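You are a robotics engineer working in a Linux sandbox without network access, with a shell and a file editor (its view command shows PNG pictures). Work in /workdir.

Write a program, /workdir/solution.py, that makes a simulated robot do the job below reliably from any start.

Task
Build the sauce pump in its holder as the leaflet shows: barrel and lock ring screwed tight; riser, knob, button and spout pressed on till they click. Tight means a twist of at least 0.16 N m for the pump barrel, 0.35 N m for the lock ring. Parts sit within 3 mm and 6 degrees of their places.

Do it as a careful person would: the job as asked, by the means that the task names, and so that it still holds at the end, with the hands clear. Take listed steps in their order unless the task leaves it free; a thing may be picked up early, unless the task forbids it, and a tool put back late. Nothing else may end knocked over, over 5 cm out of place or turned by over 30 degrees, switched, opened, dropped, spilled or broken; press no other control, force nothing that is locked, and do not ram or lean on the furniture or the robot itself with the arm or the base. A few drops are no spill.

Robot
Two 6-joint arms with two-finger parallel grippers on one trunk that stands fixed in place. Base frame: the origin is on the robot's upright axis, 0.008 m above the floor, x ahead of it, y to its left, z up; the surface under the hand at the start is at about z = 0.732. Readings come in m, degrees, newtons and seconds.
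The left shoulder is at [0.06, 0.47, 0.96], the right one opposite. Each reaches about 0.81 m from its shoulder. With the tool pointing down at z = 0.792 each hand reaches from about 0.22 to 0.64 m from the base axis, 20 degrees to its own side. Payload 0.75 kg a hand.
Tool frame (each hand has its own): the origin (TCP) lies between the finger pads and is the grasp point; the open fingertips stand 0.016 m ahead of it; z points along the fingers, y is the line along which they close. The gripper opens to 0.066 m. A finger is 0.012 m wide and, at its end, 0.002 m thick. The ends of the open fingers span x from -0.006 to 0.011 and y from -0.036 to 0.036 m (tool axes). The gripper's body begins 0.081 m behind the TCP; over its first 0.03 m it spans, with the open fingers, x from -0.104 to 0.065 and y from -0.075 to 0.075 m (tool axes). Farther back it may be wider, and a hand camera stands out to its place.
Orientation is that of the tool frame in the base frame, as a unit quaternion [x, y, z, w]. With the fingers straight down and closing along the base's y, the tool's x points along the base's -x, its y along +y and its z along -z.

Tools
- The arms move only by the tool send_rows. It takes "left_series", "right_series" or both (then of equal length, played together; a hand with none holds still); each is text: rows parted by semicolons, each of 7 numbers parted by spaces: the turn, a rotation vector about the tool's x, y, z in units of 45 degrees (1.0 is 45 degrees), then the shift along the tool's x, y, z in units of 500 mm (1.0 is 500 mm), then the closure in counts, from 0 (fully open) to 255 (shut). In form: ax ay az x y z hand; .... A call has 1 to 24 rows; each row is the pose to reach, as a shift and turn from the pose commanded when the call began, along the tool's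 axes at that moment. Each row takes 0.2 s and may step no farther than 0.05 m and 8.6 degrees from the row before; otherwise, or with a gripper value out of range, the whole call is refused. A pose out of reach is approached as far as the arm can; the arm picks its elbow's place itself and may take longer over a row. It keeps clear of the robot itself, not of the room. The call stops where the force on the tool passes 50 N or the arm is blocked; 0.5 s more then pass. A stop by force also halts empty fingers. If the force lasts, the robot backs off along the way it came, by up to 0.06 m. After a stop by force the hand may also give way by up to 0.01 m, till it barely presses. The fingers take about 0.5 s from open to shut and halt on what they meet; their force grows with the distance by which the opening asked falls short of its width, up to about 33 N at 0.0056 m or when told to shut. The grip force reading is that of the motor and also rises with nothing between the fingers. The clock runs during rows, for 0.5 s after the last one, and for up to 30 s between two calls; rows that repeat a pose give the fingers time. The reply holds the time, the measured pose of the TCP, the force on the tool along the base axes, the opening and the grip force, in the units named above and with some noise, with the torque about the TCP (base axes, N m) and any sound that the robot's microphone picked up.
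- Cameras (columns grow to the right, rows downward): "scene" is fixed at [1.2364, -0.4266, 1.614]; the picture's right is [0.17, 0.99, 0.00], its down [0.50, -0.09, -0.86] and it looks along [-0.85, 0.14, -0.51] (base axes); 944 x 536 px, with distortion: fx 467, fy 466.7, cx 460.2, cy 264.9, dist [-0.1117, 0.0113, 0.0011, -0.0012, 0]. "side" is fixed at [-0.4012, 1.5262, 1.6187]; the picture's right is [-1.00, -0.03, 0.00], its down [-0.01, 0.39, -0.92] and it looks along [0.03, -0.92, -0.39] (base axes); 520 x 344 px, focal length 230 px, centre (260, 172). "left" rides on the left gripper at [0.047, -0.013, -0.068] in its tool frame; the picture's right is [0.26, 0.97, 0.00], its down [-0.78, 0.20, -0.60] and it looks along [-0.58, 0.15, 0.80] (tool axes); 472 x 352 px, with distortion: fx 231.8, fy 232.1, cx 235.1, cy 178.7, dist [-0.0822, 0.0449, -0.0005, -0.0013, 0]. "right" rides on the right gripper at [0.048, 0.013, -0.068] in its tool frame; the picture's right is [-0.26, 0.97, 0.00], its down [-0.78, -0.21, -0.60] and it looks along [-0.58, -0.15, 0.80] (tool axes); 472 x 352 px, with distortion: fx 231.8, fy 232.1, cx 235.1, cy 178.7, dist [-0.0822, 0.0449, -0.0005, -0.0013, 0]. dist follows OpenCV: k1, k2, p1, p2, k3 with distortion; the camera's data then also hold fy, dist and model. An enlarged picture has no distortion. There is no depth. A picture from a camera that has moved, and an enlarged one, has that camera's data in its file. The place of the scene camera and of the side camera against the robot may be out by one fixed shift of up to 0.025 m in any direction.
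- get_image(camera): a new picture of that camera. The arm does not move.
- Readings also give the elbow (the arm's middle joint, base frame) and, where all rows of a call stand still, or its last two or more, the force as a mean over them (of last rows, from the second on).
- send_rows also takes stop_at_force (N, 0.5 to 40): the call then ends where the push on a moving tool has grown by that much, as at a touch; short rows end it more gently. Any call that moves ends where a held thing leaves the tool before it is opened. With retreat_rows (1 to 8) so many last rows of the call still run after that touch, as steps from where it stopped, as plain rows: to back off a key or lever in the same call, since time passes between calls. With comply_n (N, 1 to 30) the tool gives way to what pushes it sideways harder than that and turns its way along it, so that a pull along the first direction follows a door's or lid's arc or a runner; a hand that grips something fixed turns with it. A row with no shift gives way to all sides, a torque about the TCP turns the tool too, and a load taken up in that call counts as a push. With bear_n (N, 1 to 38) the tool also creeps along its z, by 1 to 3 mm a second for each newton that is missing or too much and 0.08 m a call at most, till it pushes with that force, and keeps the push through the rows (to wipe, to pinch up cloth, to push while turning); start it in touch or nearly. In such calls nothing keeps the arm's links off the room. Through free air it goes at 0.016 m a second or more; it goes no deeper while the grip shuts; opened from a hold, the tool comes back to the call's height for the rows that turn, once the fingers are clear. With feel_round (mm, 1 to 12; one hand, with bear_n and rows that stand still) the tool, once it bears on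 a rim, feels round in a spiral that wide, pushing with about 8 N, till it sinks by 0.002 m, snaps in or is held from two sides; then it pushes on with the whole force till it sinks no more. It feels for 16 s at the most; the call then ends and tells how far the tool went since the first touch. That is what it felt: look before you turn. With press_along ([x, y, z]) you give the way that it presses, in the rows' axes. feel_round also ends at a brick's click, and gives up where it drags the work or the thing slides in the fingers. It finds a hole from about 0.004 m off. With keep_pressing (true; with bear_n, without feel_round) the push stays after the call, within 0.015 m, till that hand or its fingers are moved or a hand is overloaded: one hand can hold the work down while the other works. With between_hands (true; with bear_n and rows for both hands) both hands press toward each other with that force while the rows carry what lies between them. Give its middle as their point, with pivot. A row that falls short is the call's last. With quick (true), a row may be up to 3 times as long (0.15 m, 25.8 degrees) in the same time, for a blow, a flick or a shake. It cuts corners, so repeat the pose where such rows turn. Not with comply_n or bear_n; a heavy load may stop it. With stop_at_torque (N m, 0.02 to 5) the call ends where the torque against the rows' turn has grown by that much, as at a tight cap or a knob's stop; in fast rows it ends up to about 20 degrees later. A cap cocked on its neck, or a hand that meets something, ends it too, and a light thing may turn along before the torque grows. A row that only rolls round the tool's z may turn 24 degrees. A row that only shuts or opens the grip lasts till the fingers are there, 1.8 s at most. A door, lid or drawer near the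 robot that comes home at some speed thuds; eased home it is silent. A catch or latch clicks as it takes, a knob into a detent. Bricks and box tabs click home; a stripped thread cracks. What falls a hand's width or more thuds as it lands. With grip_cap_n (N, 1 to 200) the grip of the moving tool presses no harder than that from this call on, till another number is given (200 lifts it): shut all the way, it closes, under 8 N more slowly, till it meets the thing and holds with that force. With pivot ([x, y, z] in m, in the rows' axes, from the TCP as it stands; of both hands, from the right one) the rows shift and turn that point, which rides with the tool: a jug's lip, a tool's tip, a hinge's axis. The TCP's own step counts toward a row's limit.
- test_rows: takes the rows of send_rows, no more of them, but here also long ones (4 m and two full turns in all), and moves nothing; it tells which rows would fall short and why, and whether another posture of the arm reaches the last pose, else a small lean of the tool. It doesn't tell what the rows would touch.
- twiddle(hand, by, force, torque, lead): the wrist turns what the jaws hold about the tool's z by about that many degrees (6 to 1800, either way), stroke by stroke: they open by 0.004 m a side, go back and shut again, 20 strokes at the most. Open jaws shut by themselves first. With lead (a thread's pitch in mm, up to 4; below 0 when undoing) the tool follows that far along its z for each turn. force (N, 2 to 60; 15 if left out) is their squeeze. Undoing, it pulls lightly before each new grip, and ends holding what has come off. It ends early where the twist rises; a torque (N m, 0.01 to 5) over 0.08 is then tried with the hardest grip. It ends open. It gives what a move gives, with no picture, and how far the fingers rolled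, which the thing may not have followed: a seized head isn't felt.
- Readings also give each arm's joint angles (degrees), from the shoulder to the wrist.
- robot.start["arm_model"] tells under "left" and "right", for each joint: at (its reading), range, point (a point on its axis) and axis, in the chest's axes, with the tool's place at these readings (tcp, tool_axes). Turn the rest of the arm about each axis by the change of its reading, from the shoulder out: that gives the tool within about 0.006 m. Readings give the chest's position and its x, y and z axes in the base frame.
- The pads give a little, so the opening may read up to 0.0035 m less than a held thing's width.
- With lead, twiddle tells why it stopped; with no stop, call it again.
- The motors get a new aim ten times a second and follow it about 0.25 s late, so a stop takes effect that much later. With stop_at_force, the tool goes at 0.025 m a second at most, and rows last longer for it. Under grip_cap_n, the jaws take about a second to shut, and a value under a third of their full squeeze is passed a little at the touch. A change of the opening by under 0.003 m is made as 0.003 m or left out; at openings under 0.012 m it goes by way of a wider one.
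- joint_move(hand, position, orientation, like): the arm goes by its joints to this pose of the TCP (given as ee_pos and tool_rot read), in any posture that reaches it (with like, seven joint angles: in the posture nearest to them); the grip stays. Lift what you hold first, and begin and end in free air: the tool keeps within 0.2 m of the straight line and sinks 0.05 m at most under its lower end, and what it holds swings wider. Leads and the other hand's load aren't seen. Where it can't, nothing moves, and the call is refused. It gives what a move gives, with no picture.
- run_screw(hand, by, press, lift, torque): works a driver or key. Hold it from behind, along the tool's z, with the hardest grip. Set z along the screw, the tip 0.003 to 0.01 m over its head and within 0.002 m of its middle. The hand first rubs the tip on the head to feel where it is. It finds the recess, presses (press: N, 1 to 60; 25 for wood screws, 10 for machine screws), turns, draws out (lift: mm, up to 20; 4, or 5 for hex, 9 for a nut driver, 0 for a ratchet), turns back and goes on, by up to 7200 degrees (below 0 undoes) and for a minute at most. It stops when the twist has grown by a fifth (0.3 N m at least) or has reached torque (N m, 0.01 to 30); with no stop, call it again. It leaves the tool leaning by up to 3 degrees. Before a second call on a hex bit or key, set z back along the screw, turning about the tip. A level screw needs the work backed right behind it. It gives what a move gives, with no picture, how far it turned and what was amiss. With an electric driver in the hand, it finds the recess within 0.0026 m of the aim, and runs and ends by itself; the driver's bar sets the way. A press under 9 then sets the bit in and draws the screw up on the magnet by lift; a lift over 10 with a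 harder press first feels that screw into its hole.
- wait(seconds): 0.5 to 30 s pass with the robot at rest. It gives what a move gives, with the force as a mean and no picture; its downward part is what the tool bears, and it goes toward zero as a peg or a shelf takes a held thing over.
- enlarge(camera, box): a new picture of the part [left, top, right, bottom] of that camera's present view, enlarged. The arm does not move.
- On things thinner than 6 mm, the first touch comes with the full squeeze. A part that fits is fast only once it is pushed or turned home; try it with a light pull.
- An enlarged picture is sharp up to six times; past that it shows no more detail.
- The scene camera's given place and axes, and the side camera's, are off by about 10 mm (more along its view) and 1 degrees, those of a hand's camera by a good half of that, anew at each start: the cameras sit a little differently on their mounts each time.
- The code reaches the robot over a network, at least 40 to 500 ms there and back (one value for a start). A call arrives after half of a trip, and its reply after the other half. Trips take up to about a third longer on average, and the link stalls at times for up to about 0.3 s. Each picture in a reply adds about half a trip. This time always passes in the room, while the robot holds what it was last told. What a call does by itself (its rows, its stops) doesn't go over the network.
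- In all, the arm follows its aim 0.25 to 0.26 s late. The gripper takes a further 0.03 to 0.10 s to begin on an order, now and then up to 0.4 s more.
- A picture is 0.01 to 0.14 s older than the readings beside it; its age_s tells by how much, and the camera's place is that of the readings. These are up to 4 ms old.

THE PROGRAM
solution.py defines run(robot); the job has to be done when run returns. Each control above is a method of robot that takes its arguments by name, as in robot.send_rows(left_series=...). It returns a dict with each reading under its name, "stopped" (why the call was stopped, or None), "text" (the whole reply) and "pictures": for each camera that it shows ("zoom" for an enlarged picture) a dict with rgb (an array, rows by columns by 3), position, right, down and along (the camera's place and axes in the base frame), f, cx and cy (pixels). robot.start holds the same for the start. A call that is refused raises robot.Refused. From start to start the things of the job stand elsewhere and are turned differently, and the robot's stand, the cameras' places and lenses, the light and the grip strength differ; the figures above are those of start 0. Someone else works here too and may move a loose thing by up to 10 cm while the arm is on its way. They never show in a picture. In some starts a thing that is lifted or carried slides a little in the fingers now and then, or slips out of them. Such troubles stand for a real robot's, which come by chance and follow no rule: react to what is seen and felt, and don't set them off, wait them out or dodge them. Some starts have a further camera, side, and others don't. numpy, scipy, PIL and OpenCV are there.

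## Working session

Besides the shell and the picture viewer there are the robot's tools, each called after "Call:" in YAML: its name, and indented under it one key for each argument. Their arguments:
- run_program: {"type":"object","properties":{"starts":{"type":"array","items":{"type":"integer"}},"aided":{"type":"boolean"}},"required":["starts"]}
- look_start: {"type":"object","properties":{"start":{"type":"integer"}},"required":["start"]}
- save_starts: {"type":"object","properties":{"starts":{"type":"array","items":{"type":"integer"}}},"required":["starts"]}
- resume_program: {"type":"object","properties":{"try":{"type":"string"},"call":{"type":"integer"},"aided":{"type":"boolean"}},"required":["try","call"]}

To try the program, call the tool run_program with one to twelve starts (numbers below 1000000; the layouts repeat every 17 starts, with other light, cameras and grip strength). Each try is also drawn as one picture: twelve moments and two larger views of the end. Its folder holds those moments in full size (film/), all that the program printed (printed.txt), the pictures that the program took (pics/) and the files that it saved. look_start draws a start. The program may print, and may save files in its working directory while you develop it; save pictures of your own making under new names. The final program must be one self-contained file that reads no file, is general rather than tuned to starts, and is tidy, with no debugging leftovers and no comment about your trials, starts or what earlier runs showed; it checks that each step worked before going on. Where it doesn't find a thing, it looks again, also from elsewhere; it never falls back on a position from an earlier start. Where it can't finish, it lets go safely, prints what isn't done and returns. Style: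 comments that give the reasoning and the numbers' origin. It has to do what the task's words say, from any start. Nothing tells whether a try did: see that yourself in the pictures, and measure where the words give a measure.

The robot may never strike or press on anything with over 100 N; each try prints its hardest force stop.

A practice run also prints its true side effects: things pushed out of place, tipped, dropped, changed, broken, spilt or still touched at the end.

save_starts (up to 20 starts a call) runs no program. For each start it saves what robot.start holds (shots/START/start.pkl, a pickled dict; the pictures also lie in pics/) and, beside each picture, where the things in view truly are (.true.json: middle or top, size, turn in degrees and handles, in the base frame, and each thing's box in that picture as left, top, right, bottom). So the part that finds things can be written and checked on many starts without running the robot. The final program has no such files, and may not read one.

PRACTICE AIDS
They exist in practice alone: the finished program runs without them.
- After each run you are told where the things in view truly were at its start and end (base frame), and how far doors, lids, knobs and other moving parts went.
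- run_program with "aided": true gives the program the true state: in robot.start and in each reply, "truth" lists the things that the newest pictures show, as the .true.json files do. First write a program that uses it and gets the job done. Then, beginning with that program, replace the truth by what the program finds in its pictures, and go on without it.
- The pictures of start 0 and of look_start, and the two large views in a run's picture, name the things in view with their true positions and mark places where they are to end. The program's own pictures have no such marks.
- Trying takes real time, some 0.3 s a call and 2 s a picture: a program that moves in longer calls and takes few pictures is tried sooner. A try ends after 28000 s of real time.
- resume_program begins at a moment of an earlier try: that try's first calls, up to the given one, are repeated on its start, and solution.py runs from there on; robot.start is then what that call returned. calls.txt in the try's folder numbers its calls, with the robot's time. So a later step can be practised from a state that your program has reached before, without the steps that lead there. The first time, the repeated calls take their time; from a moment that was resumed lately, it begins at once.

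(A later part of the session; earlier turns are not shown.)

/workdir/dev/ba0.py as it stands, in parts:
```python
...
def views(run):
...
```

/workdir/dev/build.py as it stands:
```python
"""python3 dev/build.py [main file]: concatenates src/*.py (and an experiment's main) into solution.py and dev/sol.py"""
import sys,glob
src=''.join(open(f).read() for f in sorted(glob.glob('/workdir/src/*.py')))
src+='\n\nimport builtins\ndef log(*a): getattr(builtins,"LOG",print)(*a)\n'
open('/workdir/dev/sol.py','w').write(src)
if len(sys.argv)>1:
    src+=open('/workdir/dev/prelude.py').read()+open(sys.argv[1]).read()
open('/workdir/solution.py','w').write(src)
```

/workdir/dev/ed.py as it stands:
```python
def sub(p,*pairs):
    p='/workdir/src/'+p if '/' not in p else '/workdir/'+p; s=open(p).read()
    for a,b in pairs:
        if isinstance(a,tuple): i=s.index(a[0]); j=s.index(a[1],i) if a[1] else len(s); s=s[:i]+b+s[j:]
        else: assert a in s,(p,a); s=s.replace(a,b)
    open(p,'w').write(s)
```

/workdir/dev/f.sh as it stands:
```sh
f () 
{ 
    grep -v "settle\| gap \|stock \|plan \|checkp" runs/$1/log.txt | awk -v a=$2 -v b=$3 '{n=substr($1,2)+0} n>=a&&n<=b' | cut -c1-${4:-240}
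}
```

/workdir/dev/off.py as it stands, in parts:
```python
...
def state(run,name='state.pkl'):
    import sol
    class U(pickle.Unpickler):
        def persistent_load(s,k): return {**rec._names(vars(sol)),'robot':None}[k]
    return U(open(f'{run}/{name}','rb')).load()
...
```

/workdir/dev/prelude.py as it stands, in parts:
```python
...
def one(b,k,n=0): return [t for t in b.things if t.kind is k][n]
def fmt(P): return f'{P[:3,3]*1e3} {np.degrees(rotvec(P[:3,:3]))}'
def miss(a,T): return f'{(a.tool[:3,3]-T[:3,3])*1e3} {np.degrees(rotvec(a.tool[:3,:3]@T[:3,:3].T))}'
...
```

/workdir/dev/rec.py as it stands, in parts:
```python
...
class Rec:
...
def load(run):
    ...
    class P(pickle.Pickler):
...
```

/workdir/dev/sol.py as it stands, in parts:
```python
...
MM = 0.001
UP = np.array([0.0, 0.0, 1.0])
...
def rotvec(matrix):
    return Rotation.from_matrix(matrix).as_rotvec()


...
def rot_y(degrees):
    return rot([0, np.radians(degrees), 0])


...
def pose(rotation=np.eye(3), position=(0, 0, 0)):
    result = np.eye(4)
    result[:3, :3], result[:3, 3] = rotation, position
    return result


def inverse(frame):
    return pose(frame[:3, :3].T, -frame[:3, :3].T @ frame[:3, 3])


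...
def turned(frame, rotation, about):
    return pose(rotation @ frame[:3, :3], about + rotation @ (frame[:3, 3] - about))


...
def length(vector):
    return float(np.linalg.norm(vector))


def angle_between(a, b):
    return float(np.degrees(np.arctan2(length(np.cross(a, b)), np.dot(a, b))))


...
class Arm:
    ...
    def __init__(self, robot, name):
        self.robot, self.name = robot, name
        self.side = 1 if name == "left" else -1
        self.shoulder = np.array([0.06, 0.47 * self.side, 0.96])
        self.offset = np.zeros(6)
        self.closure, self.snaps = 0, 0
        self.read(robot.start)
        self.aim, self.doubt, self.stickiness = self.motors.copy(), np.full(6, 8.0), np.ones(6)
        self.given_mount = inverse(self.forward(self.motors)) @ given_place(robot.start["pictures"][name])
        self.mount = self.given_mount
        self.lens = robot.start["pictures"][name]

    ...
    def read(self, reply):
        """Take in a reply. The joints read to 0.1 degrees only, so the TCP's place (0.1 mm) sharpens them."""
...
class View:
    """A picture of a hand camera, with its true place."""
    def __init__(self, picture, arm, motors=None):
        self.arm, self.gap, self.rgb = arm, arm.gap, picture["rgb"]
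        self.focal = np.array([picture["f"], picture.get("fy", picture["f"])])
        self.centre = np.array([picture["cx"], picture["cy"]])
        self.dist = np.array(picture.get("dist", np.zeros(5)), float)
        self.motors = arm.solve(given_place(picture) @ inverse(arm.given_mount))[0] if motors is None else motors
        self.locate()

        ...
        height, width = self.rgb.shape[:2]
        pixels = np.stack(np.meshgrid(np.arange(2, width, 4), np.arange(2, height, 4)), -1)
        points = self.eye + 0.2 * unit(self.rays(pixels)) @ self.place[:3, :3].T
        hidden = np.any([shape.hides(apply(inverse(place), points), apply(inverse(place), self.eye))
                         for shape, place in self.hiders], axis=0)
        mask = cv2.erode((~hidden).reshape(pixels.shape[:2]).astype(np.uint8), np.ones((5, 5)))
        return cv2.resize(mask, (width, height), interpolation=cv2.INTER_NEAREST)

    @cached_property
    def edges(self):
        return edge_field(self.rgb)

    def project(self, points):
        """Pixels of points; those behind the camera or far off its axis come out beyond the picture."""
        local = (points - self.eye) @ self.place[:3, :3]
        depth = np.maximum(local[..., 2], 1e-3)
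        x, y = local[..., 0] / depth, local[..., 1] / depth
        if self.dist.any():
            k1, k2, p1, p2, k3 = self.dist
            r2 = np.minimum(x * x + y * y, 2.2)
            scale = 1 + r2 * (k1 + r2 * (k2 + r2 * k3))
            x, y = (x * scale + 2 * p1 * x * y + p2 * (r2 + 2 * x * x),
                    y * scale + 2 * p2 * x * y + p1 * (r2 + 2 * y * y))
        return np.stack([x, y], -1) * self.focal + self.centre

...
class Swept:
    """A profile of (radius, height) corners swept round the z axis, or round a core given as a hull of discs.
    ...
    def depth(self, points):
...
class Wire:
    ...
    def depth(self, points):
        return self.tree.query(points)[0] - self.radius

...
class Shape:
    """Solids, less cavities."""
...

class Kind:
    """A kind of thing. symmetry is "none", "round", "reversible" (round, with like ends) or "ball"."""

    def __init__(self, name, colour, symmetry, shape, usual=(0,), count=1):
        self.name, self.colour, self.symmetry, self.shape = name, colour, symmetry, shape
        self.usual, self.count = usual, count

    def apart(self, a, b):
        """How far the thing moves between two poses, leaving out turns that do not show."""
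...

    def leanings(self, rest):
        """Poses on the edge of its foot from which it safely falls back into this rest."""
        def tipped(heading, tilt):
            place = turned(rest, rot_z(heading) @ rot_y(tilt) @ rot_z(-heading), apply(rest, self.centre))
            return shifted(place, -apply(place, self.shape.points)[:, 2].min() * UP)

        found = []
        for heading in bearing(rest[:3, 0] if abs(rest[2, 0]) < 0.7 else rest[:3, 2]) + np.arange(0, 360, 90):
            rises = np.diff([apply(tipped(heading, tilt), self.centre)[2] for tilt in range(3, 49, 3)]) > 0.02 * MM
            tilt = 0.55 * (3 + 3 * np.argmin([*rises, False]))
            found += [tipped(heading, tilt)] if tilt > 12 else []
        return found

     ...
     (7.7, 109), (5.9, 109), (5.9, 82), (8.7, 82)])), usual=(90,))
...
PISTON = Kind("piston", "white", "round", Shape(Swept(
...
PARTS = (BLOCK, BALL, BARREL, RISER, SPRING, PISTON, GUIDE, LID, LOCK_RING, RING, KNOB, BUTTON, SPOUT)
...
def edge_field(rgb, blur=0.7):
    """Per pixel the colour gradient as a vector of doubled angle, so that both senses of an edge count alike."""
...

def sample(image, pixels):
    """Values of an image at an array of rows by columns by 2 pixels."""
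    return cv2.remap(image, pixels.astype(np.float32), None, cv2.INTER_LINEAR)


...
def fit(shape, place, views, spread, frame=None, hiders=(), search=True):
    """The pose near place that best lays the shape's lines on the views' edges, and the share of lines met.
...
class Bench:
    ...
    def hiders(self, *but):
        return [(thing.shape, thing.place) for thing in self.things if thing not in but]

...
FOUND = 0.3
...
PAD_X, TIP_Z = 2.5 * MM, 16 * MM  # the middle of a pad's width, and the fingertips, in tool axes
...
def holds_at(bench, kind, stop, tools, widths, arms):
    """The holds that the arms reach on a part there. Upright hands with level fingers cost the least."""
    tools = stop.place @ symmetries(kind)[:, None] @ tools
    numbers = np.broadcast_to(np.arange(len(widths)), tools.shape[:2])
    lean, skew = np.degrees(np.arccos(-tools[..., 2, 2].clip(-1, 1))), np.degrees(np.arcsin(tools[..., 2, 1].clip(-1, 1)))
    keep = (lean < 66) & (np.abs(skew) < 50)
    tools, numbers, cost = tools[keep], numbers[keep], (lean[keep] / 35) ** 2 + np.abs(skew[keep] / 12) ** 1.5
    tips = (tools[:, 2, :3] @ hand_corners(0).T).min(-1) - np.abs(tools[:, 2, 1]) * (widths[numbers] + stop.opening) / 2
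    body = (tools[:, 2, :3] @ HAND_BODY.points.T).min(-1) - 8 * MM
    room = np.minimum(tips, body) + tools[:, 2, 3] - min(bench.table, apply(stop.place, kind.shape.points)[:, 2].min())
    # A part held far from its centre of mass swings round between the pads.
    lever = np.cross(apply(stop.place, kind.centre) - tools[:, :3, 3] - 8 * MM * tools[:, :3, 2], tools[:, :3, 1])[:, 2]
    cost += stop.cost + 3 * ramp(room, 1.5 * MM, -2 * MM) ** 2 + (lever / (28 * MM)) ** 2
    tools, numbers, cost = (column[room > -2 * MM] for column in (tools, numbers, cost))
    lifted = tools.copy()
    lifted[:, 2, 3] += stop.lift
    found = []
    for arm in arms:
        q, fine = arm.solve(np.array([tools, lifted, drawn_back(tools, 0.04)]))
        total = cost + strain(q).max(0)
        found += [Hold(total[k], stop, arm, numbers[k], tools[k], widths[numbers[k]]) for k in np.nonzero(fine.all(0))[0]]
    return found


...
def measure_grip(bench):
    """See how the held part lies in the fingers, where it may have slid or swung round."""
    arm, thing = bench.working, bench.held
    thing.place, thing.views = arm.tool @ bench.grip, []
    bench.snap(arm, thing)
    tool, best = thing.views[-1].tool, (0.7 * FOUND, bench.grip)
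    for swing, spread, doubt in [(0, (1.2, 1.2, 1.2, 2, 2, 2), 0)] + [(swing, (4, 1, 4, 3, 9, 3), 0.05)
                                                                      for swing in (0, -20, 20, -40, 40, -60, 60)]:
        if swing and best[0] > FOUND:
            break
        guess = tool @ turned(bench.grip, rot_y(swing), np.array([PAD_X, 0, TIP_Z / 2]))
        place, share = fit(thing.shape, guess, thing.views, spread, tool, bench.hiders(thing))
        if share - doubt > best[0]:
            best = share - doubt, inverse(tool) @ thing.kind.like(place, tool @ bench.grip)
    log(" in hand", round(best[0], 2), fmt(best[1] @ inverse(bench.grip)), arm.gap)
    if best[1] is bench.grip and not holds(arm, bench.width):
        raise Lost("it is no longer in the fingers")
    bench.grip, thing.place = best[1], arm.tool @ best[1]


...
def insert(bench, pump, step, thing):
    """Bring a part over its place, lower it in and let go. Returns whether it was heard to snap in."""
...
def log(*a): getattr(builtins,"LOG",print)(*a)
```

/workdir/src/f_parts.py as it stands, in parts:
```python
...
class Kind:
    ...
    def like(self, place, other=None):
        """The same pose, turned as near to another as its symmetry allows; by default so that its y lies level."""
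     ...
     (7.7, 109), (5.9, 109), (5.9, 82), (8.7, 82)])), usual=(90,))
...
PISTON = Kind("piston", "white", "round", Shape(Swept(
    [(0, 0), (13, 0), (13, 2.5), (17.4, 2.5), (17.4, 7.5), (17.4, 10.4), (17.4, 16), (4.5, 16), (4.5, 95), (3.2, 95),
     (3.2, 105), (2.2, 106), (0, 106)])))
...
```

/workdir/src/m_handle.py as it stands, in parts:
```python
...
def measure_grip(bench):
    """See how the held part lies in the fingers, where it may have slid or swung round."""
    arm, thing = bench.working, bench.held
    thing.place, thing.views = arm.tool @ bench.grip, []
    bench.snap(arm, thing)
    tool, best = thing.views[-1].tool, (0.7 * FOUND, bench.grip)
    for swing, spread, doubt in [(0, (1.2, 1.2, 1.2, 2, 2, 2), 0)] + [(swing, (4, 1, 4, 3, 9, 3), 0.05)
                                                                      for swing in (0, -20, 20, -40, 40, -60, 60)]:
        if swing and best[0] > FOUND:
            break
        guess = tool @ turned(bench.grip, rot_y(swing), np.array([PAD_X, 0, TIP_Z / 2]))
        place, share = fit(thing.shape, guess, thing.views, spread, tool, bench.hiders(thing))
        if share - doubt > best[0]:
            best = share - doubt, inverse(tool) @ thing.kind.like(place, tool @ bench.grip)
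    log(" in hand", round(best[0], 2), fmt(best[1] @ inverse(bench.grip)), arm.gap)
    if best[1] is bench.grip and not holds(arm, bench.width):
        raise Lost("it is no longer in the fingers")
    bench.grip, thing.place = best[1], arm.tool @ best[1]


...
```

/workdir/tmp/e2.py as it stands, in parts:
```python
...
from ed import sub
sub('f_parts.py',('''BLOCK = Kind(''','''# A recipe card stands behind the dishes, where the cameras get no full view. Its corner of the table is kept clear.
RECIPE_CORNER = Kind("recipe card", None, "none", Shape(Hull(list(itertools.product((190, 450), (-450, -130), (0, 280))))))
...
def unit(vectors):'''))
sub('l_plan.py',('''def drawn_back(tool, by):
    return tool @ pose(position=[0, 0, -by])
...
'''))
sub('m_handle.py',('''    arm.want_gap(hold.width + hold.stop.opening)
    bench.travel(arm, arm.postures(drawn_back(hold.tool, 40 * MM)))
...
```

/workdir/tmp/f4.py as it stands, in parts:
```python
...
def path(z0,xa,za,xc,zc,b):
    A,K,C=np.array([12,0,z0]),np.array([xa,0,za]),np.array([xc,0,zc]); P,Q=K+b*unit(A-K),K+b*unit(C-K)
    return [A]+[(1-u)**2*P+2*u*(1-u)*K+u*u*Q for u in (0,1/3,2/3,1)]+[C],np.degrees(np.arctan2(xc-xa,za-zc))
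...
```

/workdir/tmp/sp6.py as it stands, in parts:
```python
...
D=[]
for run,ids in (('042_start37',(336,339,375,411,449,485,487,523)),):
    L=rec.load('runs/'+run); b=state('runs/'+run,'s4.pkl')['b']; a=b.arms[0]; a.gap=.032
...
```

View /workdir/tmp/a.png

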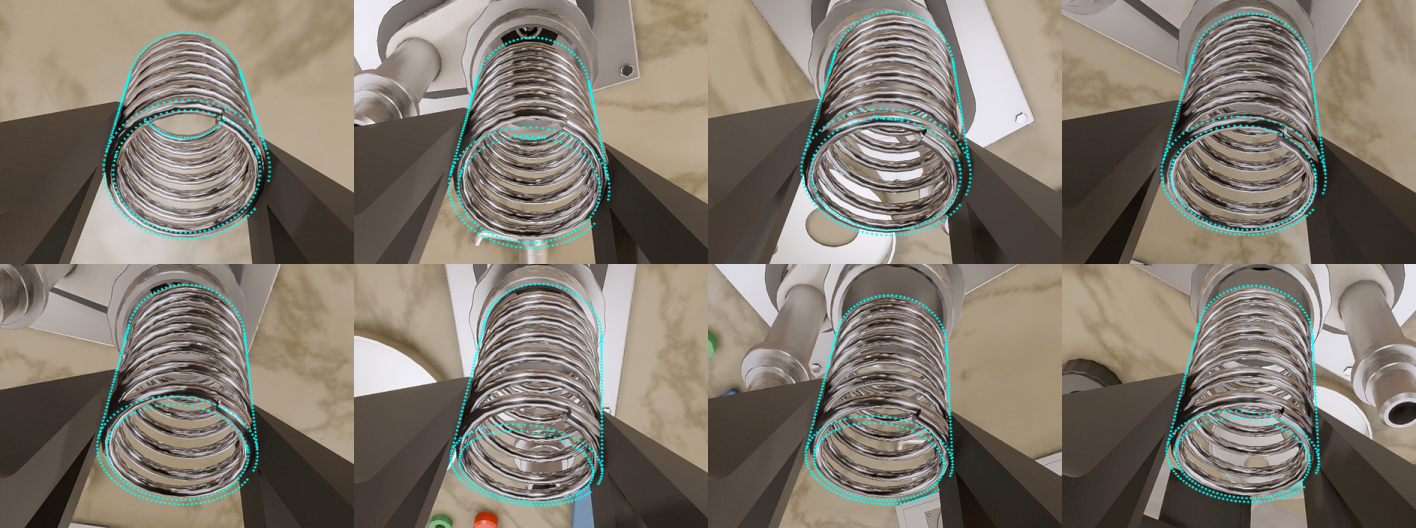

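```bash
cd /workdir && cat > tmp/e3.py <<'EOF'
import sys; sys.path.insert(0,'dev')
from ed import sub
sub('f_parts.py',('Swept([(14.2, 0), (16.7, 4), (16.7, 42), (14.2, 42)])','Swept([(14.5, 0), (16.7, 1.5), (16.7, 43), (14.5, 43)])'),
(('''    @cached_property
    def centre(self):''','    def leanings('),'''    @cached_property
    def bulk(self):
        """Its centre of mass and its mass in kg, if it is of steel or of plastic."""
        low, high = self.shape.points.min(0), self.shape.points.max(0)
        cloud = np.random.default_rng(0).uniform(low, high, (20000, 3))
        inside = self.shape.depth(cloud) < 0
        return Bulk(cloud[inside].mean(0), inside.mean() * np.prod(high - low) * (7900 if self.colour == "steel" else 1300))

'''),('self.centre','self.bulk.centre'),
('class Kind:','Bulk = namedtuple("Bulk", "centre mass")\n\n\nclass Kind:'))
sub('l_plan.py',('kind.centre','kind.bulk.centre'))
sub('h_fit.py',('''def sample(''','''def busy_outlines(field, pixel):
    """The edge field of the patches in which edges crowd. It outlines a spring, whose own edges are mostly glints."""
    def disc(width):
        return cv2.getStructuringElement(cv2.MORPH_ELLIPSE, (int(width / pixel) | 1,) * 2)

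    strength = np.hypot(field[..., 0], field[..., 1])
    busy = cv2.morphologyEx(cv2.GaussianBlur(strength / (strength + 0.5), (0, 0), 1), cv2.MORPH_CLOSE, disc(1.2 * MM))
    return edge_field(np.dstack([256 * cv2.morphologyEx(busy, cv2.MORPH_OPEN, disc(4 * MM)) ** 2] * 3), 1.5)


def sample('''))
sub('m_handle.py',('''    tool, best = thing.views[-1].tool, (0.7 * FOUND, bench.grip)
''','''    view, best = thing.views[-1], (0.7 * FOUND, bench.grip)
    tool = view.tool
    if thing.kind is SPRING:
        view.edges = busy_outlines(view.edges, length(view.eye - thing.middle) / view.focal[0])
'''))
EOF
python3 tmp/e3.py; python3 dev/build.py; cat > tmp/sp7.py <<'EOF'
import sys,copy; sys.path.insert(0,'dev')
from off import *
import sol
np.set_printoptions(precision=1,suppress=True,linewidth=200)
sol.fmt=lambda P:f'{P[:3,3]*1e3} {np.degrees(rotvec(P[:3,:3]))}'
print({k.name:round(k.bulk.mass,3) for k in PARTS})
for run in ('042_start37','042_start35'):
    L=rec.load('runs/'+run); b=state('runs/'+run,'s4.pkl')['b']; t=[t for t in b.things if t.kind is SPRING][0]
    for v in t.views[-1:]: print('stock',[(round(s,2),(Q[2,3]-b.table)/MM) for Q,s in [fit(t.shape,t.place,t.views,(5,5,3,4,4,6))]])
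    lg=open(f'runs/{run}/log.txt').read(); lg=lg[lg.index('STEP 5'):lg.index('STEP 6')]; ids=[int(l[1:l.index(']')]) for l in lg.split('\n') if 'in hand' in l]
    for i in ids:
        a=b.arms[L[i][1]['camera']=='right']; a.gap=.032; v=View(list(L[i][2]['pictures'].values())[0],a); x=[x for x in L[i][2]['truth'] if 'spring' in x['name']][0]; a.motors=v.motors
        if i==ids[0]: P,s=fit(SPRING.shape,pose(position=np.array(x['centre'])-[0,0,.0225]),[v],(4,4,2,.01,.01,.01)); b.grip=inverse(v.tool)@P; b.held=t; b.working=a; b.width=.034
        b.snap=lambda arm,thing:thing.views.append(v); measure_grip(b); print('   ',i,round(angle_between(t.place[:3,2],UP),1),x['tilt'],b.grip[:3,3]/MM)
EOF
python3 tmp/sp7.py
```

```text
{'valve block': np.float64(0.166), 'valve ball': np.float64(0.017), 'pump barrel': np.float64(0.428), 'riser pipe': np.float64(0.193), 'return spring': np.float64(0.071), 'piston': np.float64(0.026), 'rod guide': np.float64(0.021), 'pump lid': np.float64(0.375), 'lock ring': np.float64(0.032), 'portion ring': np.float64(0.004), 'pump knob': np.float64(0.02), 'colour button': np.float64(0.01), 'spout': np.float64(0.12)}
stock [(0.45, np.float64(0.9259425100708318))]
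 in hand 0.34 [ 0.1 -0.2 -4.1] [ 0.6  2.3 -0. ] 0.032
    336 2.3 0 [ 5.3  0.5 42.2]
 in hand 0.23 [0.1 0.  0.6] [-0.2 -0.5  0. ] 0.032
    339 4.4 3 [ 5.   0.7 42.8]
 in hand 0.25 [ 1.1 -0.5 -2.2] [-2.3  3.6  0.2] 0.032
    375 9.7 15 [ 8.7  1.9 40.2]
 in hand 0.23 [-0.4 -0.8 -0.5] [ 1.4  4.  -0.3] 0.032
    411 10.5 12 [11.1  0.1 39. ]
 in hand 0.26 [-0.2  0.1  0.2] [-0.6 -0.2  0.1] 0.032
    449 9.1 11 [10.8  0.6 39.2]
 in hand 0.22 [-2.8 -0.8 -0.6] [ 0.9 14.  -0.4] 0.032
    485 19.8 11 [17.2 -0.9 34.8]
 in hand 0.24 [0.1 0.6 1.2] [ 0.1 -3.5 -0. ] 0.032
    487 8.3 2 [15.2 -0.3 37. ]
 in hand 0.26 [ 0.3 -0.4 -2.4] [-0.1  1.4  0.1] 0.032
    523 11.3 6 [16.4 -0.7 34.2]
stock [(0.43, np.float64(-0.8721388300758637))]
 in hand 0.32 [-1.   0.1 -0.4] [-1.3  1.3 -0.6] 0.032
    382 1.9 1 [-13.5   1.6  39.9]
 in hand 0.32 [0.7 1.1 1.2] [ 1.1 -2.5  0.5] 0.032
    384 1.7 2 [-14.6   1.9  40.4]
```

```bash
cd /workdir && for p in "(14.6, 0), (17, 0), (17, 44), (14.6, 44)" "(14.6, 0), (16.8, 0), (16.8, 44), (14.6, 44)" "(14.6, 0), (17.1, 0.6), (17.1, 43.5), (14.6, 44)"; do sed -i "s/^SPRING = .*/SPRING = Kind(\"return spring\", \"steel\", \"reversible\", Shape(Swept([$p])))/" src/f_parts.py; python3 dev/build.py; echo $p; python3 tmp/sp7.py | tail -n +2 | awk '/in hand/{s=$3; next} {print $0, s}'; done
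```

```text
(14.6, 0), (17, 0), (17, 44), (14.6, 44)
stock [(0.45, np.float64(0.9259425100708318))] 
    336 4.7 0 [ 5.3  0.3 42.5] 0.29
    339 6.4 3 [ 4.8  0.4 43. ] 0.24
    375 20.6 15 [14.5 -2.1 34.8] 0.25
    411 14.8 12 [12.1 -1.  38.9] 0.23
    449 12.9 11 [11.2  0.2 40.1] 0.26
    485 9.9 11 [11.2  0.8 37.8] 0.25
    487 4.5 2 [13.   0.4 39.1] 0.24
    523 5.5 6 [11.9  0.9 37.7] 0.26
stock [(0.43, np.float64(-0.8721388300758637))] 0.26
    382 1.9 1 [-14.8   1.6  41.5] 0.32
    384 2.2 2 [-15.1   2.   41.6] 0.29
(14.6, 0), (16.8, 0), (16.8, 44), (14.6, 44)
stock [(0.45, np.float64(0.9259425100708318))] 
    336 2.3 0 [ 5.3  0.5 42.2] 0.34
    339 4.4 3 [ 5.   0.7 42.9] 0.23
    375 9.6 15 [ 8.7  1.9 40.2] 0.25
    411 10.5 12 [11.1  0.1 39. ] 0.23
    449 9.1 11 [10.8  0.6 39.2] 0.26
    485 4.9 11 [ 9.6  1.4 37.6] 0.21
    487 2.4 2 [13.   0.3 37.5] 0.26
    523 4.1 6 [11.4  1.5 37.7] 0.26
stock [(0.43, np.float64(-0.8721388300758637))] 0.26
    382 1.8 1 [-11.2   1.3  36.8] 0.32
    384 1.2 2 [-11.7   1.7  37. ] 0.24
(14.6, 0), (17.1, 0.6), (17.1, 43.5), (14.6, 44)
stock [(0.45, np.float64(0.9259425100708318))] 
    336 4.7 0 [ 5.3  0.3 42.5] 0.29
    339 6.4 3 [ 4.8  0.4 43. ] 0.24
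    375 20.6 15 [14.5 -2.1 34.9] 0.24
    411 24.2 12 [16.3 -3.5 34.7] 0.24
    449 21.6 11 [15.8 -3.5 33.9] 0.26
    485 19.6 11 [17.  -2.4 34.5] 0.26
    487 9.0 2 [15.5 -1.2 34.9] 0.23
    523 11.3 6 [16.4 -0.7 34.2] 0.27
stock [(0.43, np.float64(-0.8721388300758637))] 0.27
    382 1.7 1 [-14.9   1.4  41.6] 0.31
    384 2.1 2 [-15.    2.   41.4] 0.29
```

```bash
cd /workdir && sed -i "s/if t.kind is SPRING\]\[0\]$/if t.kind is SPRING][0]; t.shape=SPRING.shape/" tmp/sp7.py; for p in "(14.6, 0), (17, 0), (17, 44), (14.6, 44)" "(14.6, 0), (16.7, 0), (16.7, 44), (14.6, 44)" "(14.6, 0), (16.8, 0), (16.8, 43), (14.6, 43)"; do sed -i "s/^SPRING = .*/SPRING = Kind(\"return spring\", \"steel\", \"reversible\", Shape(Swept([$p])))/" src/f_parts.py; python3 dev/build.py; echo $p; python3 tmp/sp7.py | tail -n +2 | awk '/in hand/{s=$3; next} {print $0, s}'; done
```

```text
(14.6, 0), (17, 0), (17, 44), (14.6, 44)
stock [(0.41, np.float64(-0.5994791715657755))] 
    336 0.9 0 [ 3.6  1.  45.7] 0.36
    339 3.9 3 [ 3.9  1.1 45.8] 0.23
    375 10.1 15 [ 8.5  2.1 43.3] 0.28
    411 7.9 12 [ 8.6  1.6 43.4] 0.26
    449 7.7 11 [ 8.4  1.7 44.1] 0.29
    485 7.2 11 [10.8  1.3 42.5] 0.27
    487 6.4 2 [11.9  1.1 41.1] 0.3
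    523 8.3 6 [12.6  1.2 40.5] 0.33
stock [(0.33, np.float64(-2.910987279558408))] 0.33
    382 2.0 1 [-16.2   2.   44.1] 0.37
    384 2.4 2 [-16.7   2.4  44.7] 0.31
(14.6, 0), (16.7, 0), (16.7, 44), (14.6, 44)
stock [(0.4, np.float64(-0.13619384669094625))] 
    336 1.0 0 [ 4.3  0.8 44.5] 0.37
    339 3.8 3 [ 4.6  0.9 44.6] 0.25
    375 10.1 15 [ 9.1  1.9 42.2] 0.28
    411 7.7 12 [ 9.1  1.4 42.4] 0.28
    449 7.5 11 [ 9.   1.6 43. ] 0.3
    485 7.0 11 [11.2  1.2 41.6] 0.27
    487 6.5 2 [12.4  1.  40.4] 0.28
    523 6.9 6 [12.9  1.1 39.7] 0.3
stock [(0.38, np.float64(-2.2717574354420567))] 0.3
    382 1.6 1 [-12.2   1.5  38.6] 0.25
    384 5.4 2 [-10.5  -1.2  39.1] 0.32
(14.6, 0), (16.8, 0), (16.8, 43), (14.6, 43)
stock [(0.41, np.float64(0.5459360268567082))] 
    336 0.9 0 [ 4.1  0.9 43.8] 0.39
    339 4.2 3 [ 4.7  1.  44.1] 0.22
    375 10.4 15 [ 9.   1.9 41.5] 0.26
    411 9.5 12 [ 9.4  1.2 41.7] 0.28
    449 8.1 11 [ 8.9  1.4 42.3] 0.29
    485 6.5 11 [10.5  1.3 41.2] 0.23
    487 6.8 2 [12.4  0.9 39.4] 0.29
    523 9.3 6 [13.3  1.  38.5] 0.31
stock [(0.38, np.float64(-1.658585909213306))] 0.31
    382 2.3 1 [-15.7   1.9  43.1] 0.37
    384 3.1 2 [-18.    3.7  42.8] 0.3
```

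```bash
cd /workdir && cat > tmp/e4.py <<'EOF'
import sys; sys.path.insert(0,'dev')
from ed import sub
sub('f_parts.py',(('SPRING = Kind','PISTON = Kind'),'''SPRING = Kind("return spring", "steel", "reversible", Shape(Swept([(14.2, 0), (16.7, 4), (16.7, 42), (14.2, 42)])))
SPRING_ENVELOPE = Shape(Swept([(0, 0), (16.9, 0), (16.9, 44), (0, 44)]))
'''))
sub('m_handle.py',(('    view, best = thing.views[-1]','    log(" in hand"'),'''    view, shape, best = thing.views[-1], thing.shape, (0.7 * FOUND, bench.grip)
    if thing.kind is SPRING:
        shape, view.edges = SPRING_ENVELOPE, busy_outlines(view.edges, length(view.eye - thing.middle) / view.focal[0])
    for swing, spread, doubt in [(0, (1.2, 0.8, 1.2, 1.5, 2.5, 1.5), 0)] + [(swing, (4, 0.8, 4, 2, 9, 2), 0.03)
                                                                            for swing in (0, -20, 20, -40, 40, -60, 60)]:
        if swing and best[0] > FOUND:
            break
        guess = view.tool @ turned(bench.grip, rot_y(swing), np.array([PAD_X, 0, TIP_Z / 2]))
        place, share = fit(shape, guess, [view], spread, view.tool, bench.hiders(thing))
        if share - doubt > best[0]:
            best = share - doubt, inverse(view.tool) @ thing.kind.like(place, view.tool @ bench.grip)
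'''))
EOF
python3 tmp/e4.py; python3 dev/build.py;  python3 tmp/sp7.py | tail -n +2 | awk '/in hand/{s=$3; next} {print $0, s}'; . dev/f.sh; grep "STEP\|TROUB" runs/042_start35/log.txt | cut -c1-60 | tr '\n' ' '; echo;  f 042_start35 243 330 300 | cut -c1-330;  f 042_start35 500 640 200
```

```text
stock [(0.45, np.float64(0.9259425100708318))] 
    336 0.2 0 [ 3.7  0.9 44.9] 0.55
    339 3.2 3 [ 3.7  1.2 45.3] 0.32
    375 11.9 15 [ 8.8  2.1 43.5] 0.35
    411 9.5 12 [ 9.   1.4 43.5] 0.4
    449 8.0 11 [ 8.7  1.6 43.8] 0.41
    485 7.7 11 [11.1  1.1 42.4] 0.39
    487 0.3 2 [11.   1.2 42.6] 0.4
    523 2.5 6 [11.7  1.2 42.1] 0.37
stock [(0.43, np.float64(-0.8721388300758637))] 0.37
    382 1.4 1 [-12.8  -0.8  39.5] 0.62
    384 5.0 2 [-11.8  -1.5  39.8] 0.48
[115] STEP 0 valve block [165] STEP 1 valve ball [191] STEP 2 valve ball [209] STEP 3 pump barrel [327] STEP 4 riser pipe [374] STEP 5 return spring [400] STEP 6 piston [437] STEP 7 rod guide [551] STEP 8 pump lid [560] TROUBLE it slipped out of the fingers [([0.273, -0.261 [701] STEP 9 lock ring [905] STEP 10 portion ring [937] STEP 11 portion ring [965] STEP 12 pump knob [996] STEP 13 colour button [998] TROUBLE it is no longer there [([0.3, -0.136, 0.754],  [1040] STEP 14 spout 
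[247]  path 32:0.04/16/0.4/1.0 64:0.07/10/0.2/1.0 96:0.08/9/0.5/1.1 104:0.06/10/0.4/1.1
[259]  path 32:0.05/17/0.2/0.5 64:0.02/11/0.1/0.3 96:0.10/10/0.4/0.8 104:0.12/12/0.3/0.5
[270]  path 32:0.07/16/0.1/1.1 64:0.05/10/0.2/0.7 96:0.08/9/0.2/0.5 104:0.06/11/0.4/0.7
[282]  path 32:0.06/17/0.2/0.9 64:0.05/11/0.2/0.3 96:0.10/10/0.2/0.8 104:0.08/10/0.2/0.9
[293]  path 32:0.05/16/0.3/1.6 64:0.05/9/0.1/0.9 96:0.09/9/0.1/0.9 104:0.12/9/0.2/0.8
[306]  path 32:0.05/16/0.2/0.5 64:0.05/10/0.2/1.0 96:0.10/10/0.4/0.9 104:0.12/11/0.3/1.1
[324]  path 32:0.08/17/0.5/1.1 64:0.07/10/0.3/0.4 76:0.07/9/0.3/0.5 80:0.11/8/0.4/0.7 84:0.19/10/0.2/0.5 88:0.17/10/0.4/0.7 92:0.23/11/0.1/0.9 96:0.23/12/0.2/0.9 100:0.58/10/1.5/1.1 101:0.74/9/2.1/1.2
[327]  tight -5.0 [([0.488, 0.003, 0.824], 72.0, 0, [0.773, 0.874])]
[327] STEP 4 riser pipe
[327] hold right lean 37 [ 0.67 -0.3   0.77] pick [ 26.  66.  42. -39.  64. -36.]
[510]  path (1.4 -1.1 9.8 F9) (1.5 -1.6 9.6 F10) (1.1 -0.8 9.2 F10) (0.9 -1.6 9.4 F8) (1.4 -0.9 9.2 F7) (0.9 -0.7 9.3 F8) (0.9 -1.9 9.0 F7) (0.8 -0.7 9.2 F6) (-0.2 -1.3 8.7 F6) (0.9 -1.9 8.6 F6) (0.3 
[512]  path (1.9 -0.1 7.9 F1) (1.4 -0.1 7.9 F6)
[525]  path (0.5 -0.8 7.7 F6) (0.4 -0.7 7.7 F5) (0.4 0.2 7.7 F2) (1.0 -1.2 7.6 F11) (0.8 -0.9 7.0 F8) (1.4 -0.7 7.2 F8) (1.0 -2.0 6.6 F7) (0.4 -0.2 6.6 F3) (-0.4 -1.1 6.7 F5) (0.8 -1.8 6.5 F5) (1.5 -0
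[527]  path (1.4 -1.1 6.0 F5) (1.1 -0.9 6.0 F6)
[545]  path (0.5 -0.6 6.1 F4) (1.5 -1.3 5.8 F10) (1.4 -1.0 5.7 F9) (1.0 -1.9 5.4 F10) (1.0 -1.1 5.4 F4) (-0.1 -1.0 5.4 F3) (0.4 -1.3 5.1 F2) (0.2 -0.8 5.2 F3) (-0.2 -1.5 5.2 F4) (1.3 -2.1 4.7 F10) (-0
[547]  path (2.2 -1.9 4.0 F6) (0.9 -1.0 4.0 F6)
[547]  release [([0.487, 0.005, 0.88], -7.0, 1, [0.867, 0.892])]
[551]  after 0.66 [-1.68 -0.43  3.8 ] [-0.45  1.27 -0.  ] [([0.487, 0.005, 0.88], -7.0, 2, [0.867, 0.892])]
[551] STEP 8 pump lid
[551] hold right lean 10 [ 0.33 -0.29  0.77] pick [ 27.  22. 127.  19.  33.  78.]
[555]  hover 0.64 [0.01 0.85 0.4 ] [-0.5   0.05  0.08]
[559]  in hand 0.6 [ 1.4   1.92 -3.99] [ 5.61 -0.25 -1.9 ] 0.0018
[559] hold right lean 12 [ 0.42 -0.06  0.87] goal [ 46.  38.  69.   9.  64. 109.]
[560] TROUBLE it slipped out of the fingers [([0.273, -0.261, 0.753], -66.0, 0, [0.746, 0.76])] heard: thud | stopped in row 12 (right hand): the held thing left the tool; the commanded pose is now th
[577] examined pump lid [ 0.39 -0.03  0.76] 0.08 5.2 0.06
[581] examined pump lid [ 0.52 -0.04  0.75] 0.12 7.1 0.06
[585] examined pump lid [ 0.4  -0.02  0.76] 0.08 6.3 0.05
[589] examined pump lid [ 0.5  -0.04  0.75] 0.13 10.7 0.01
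```

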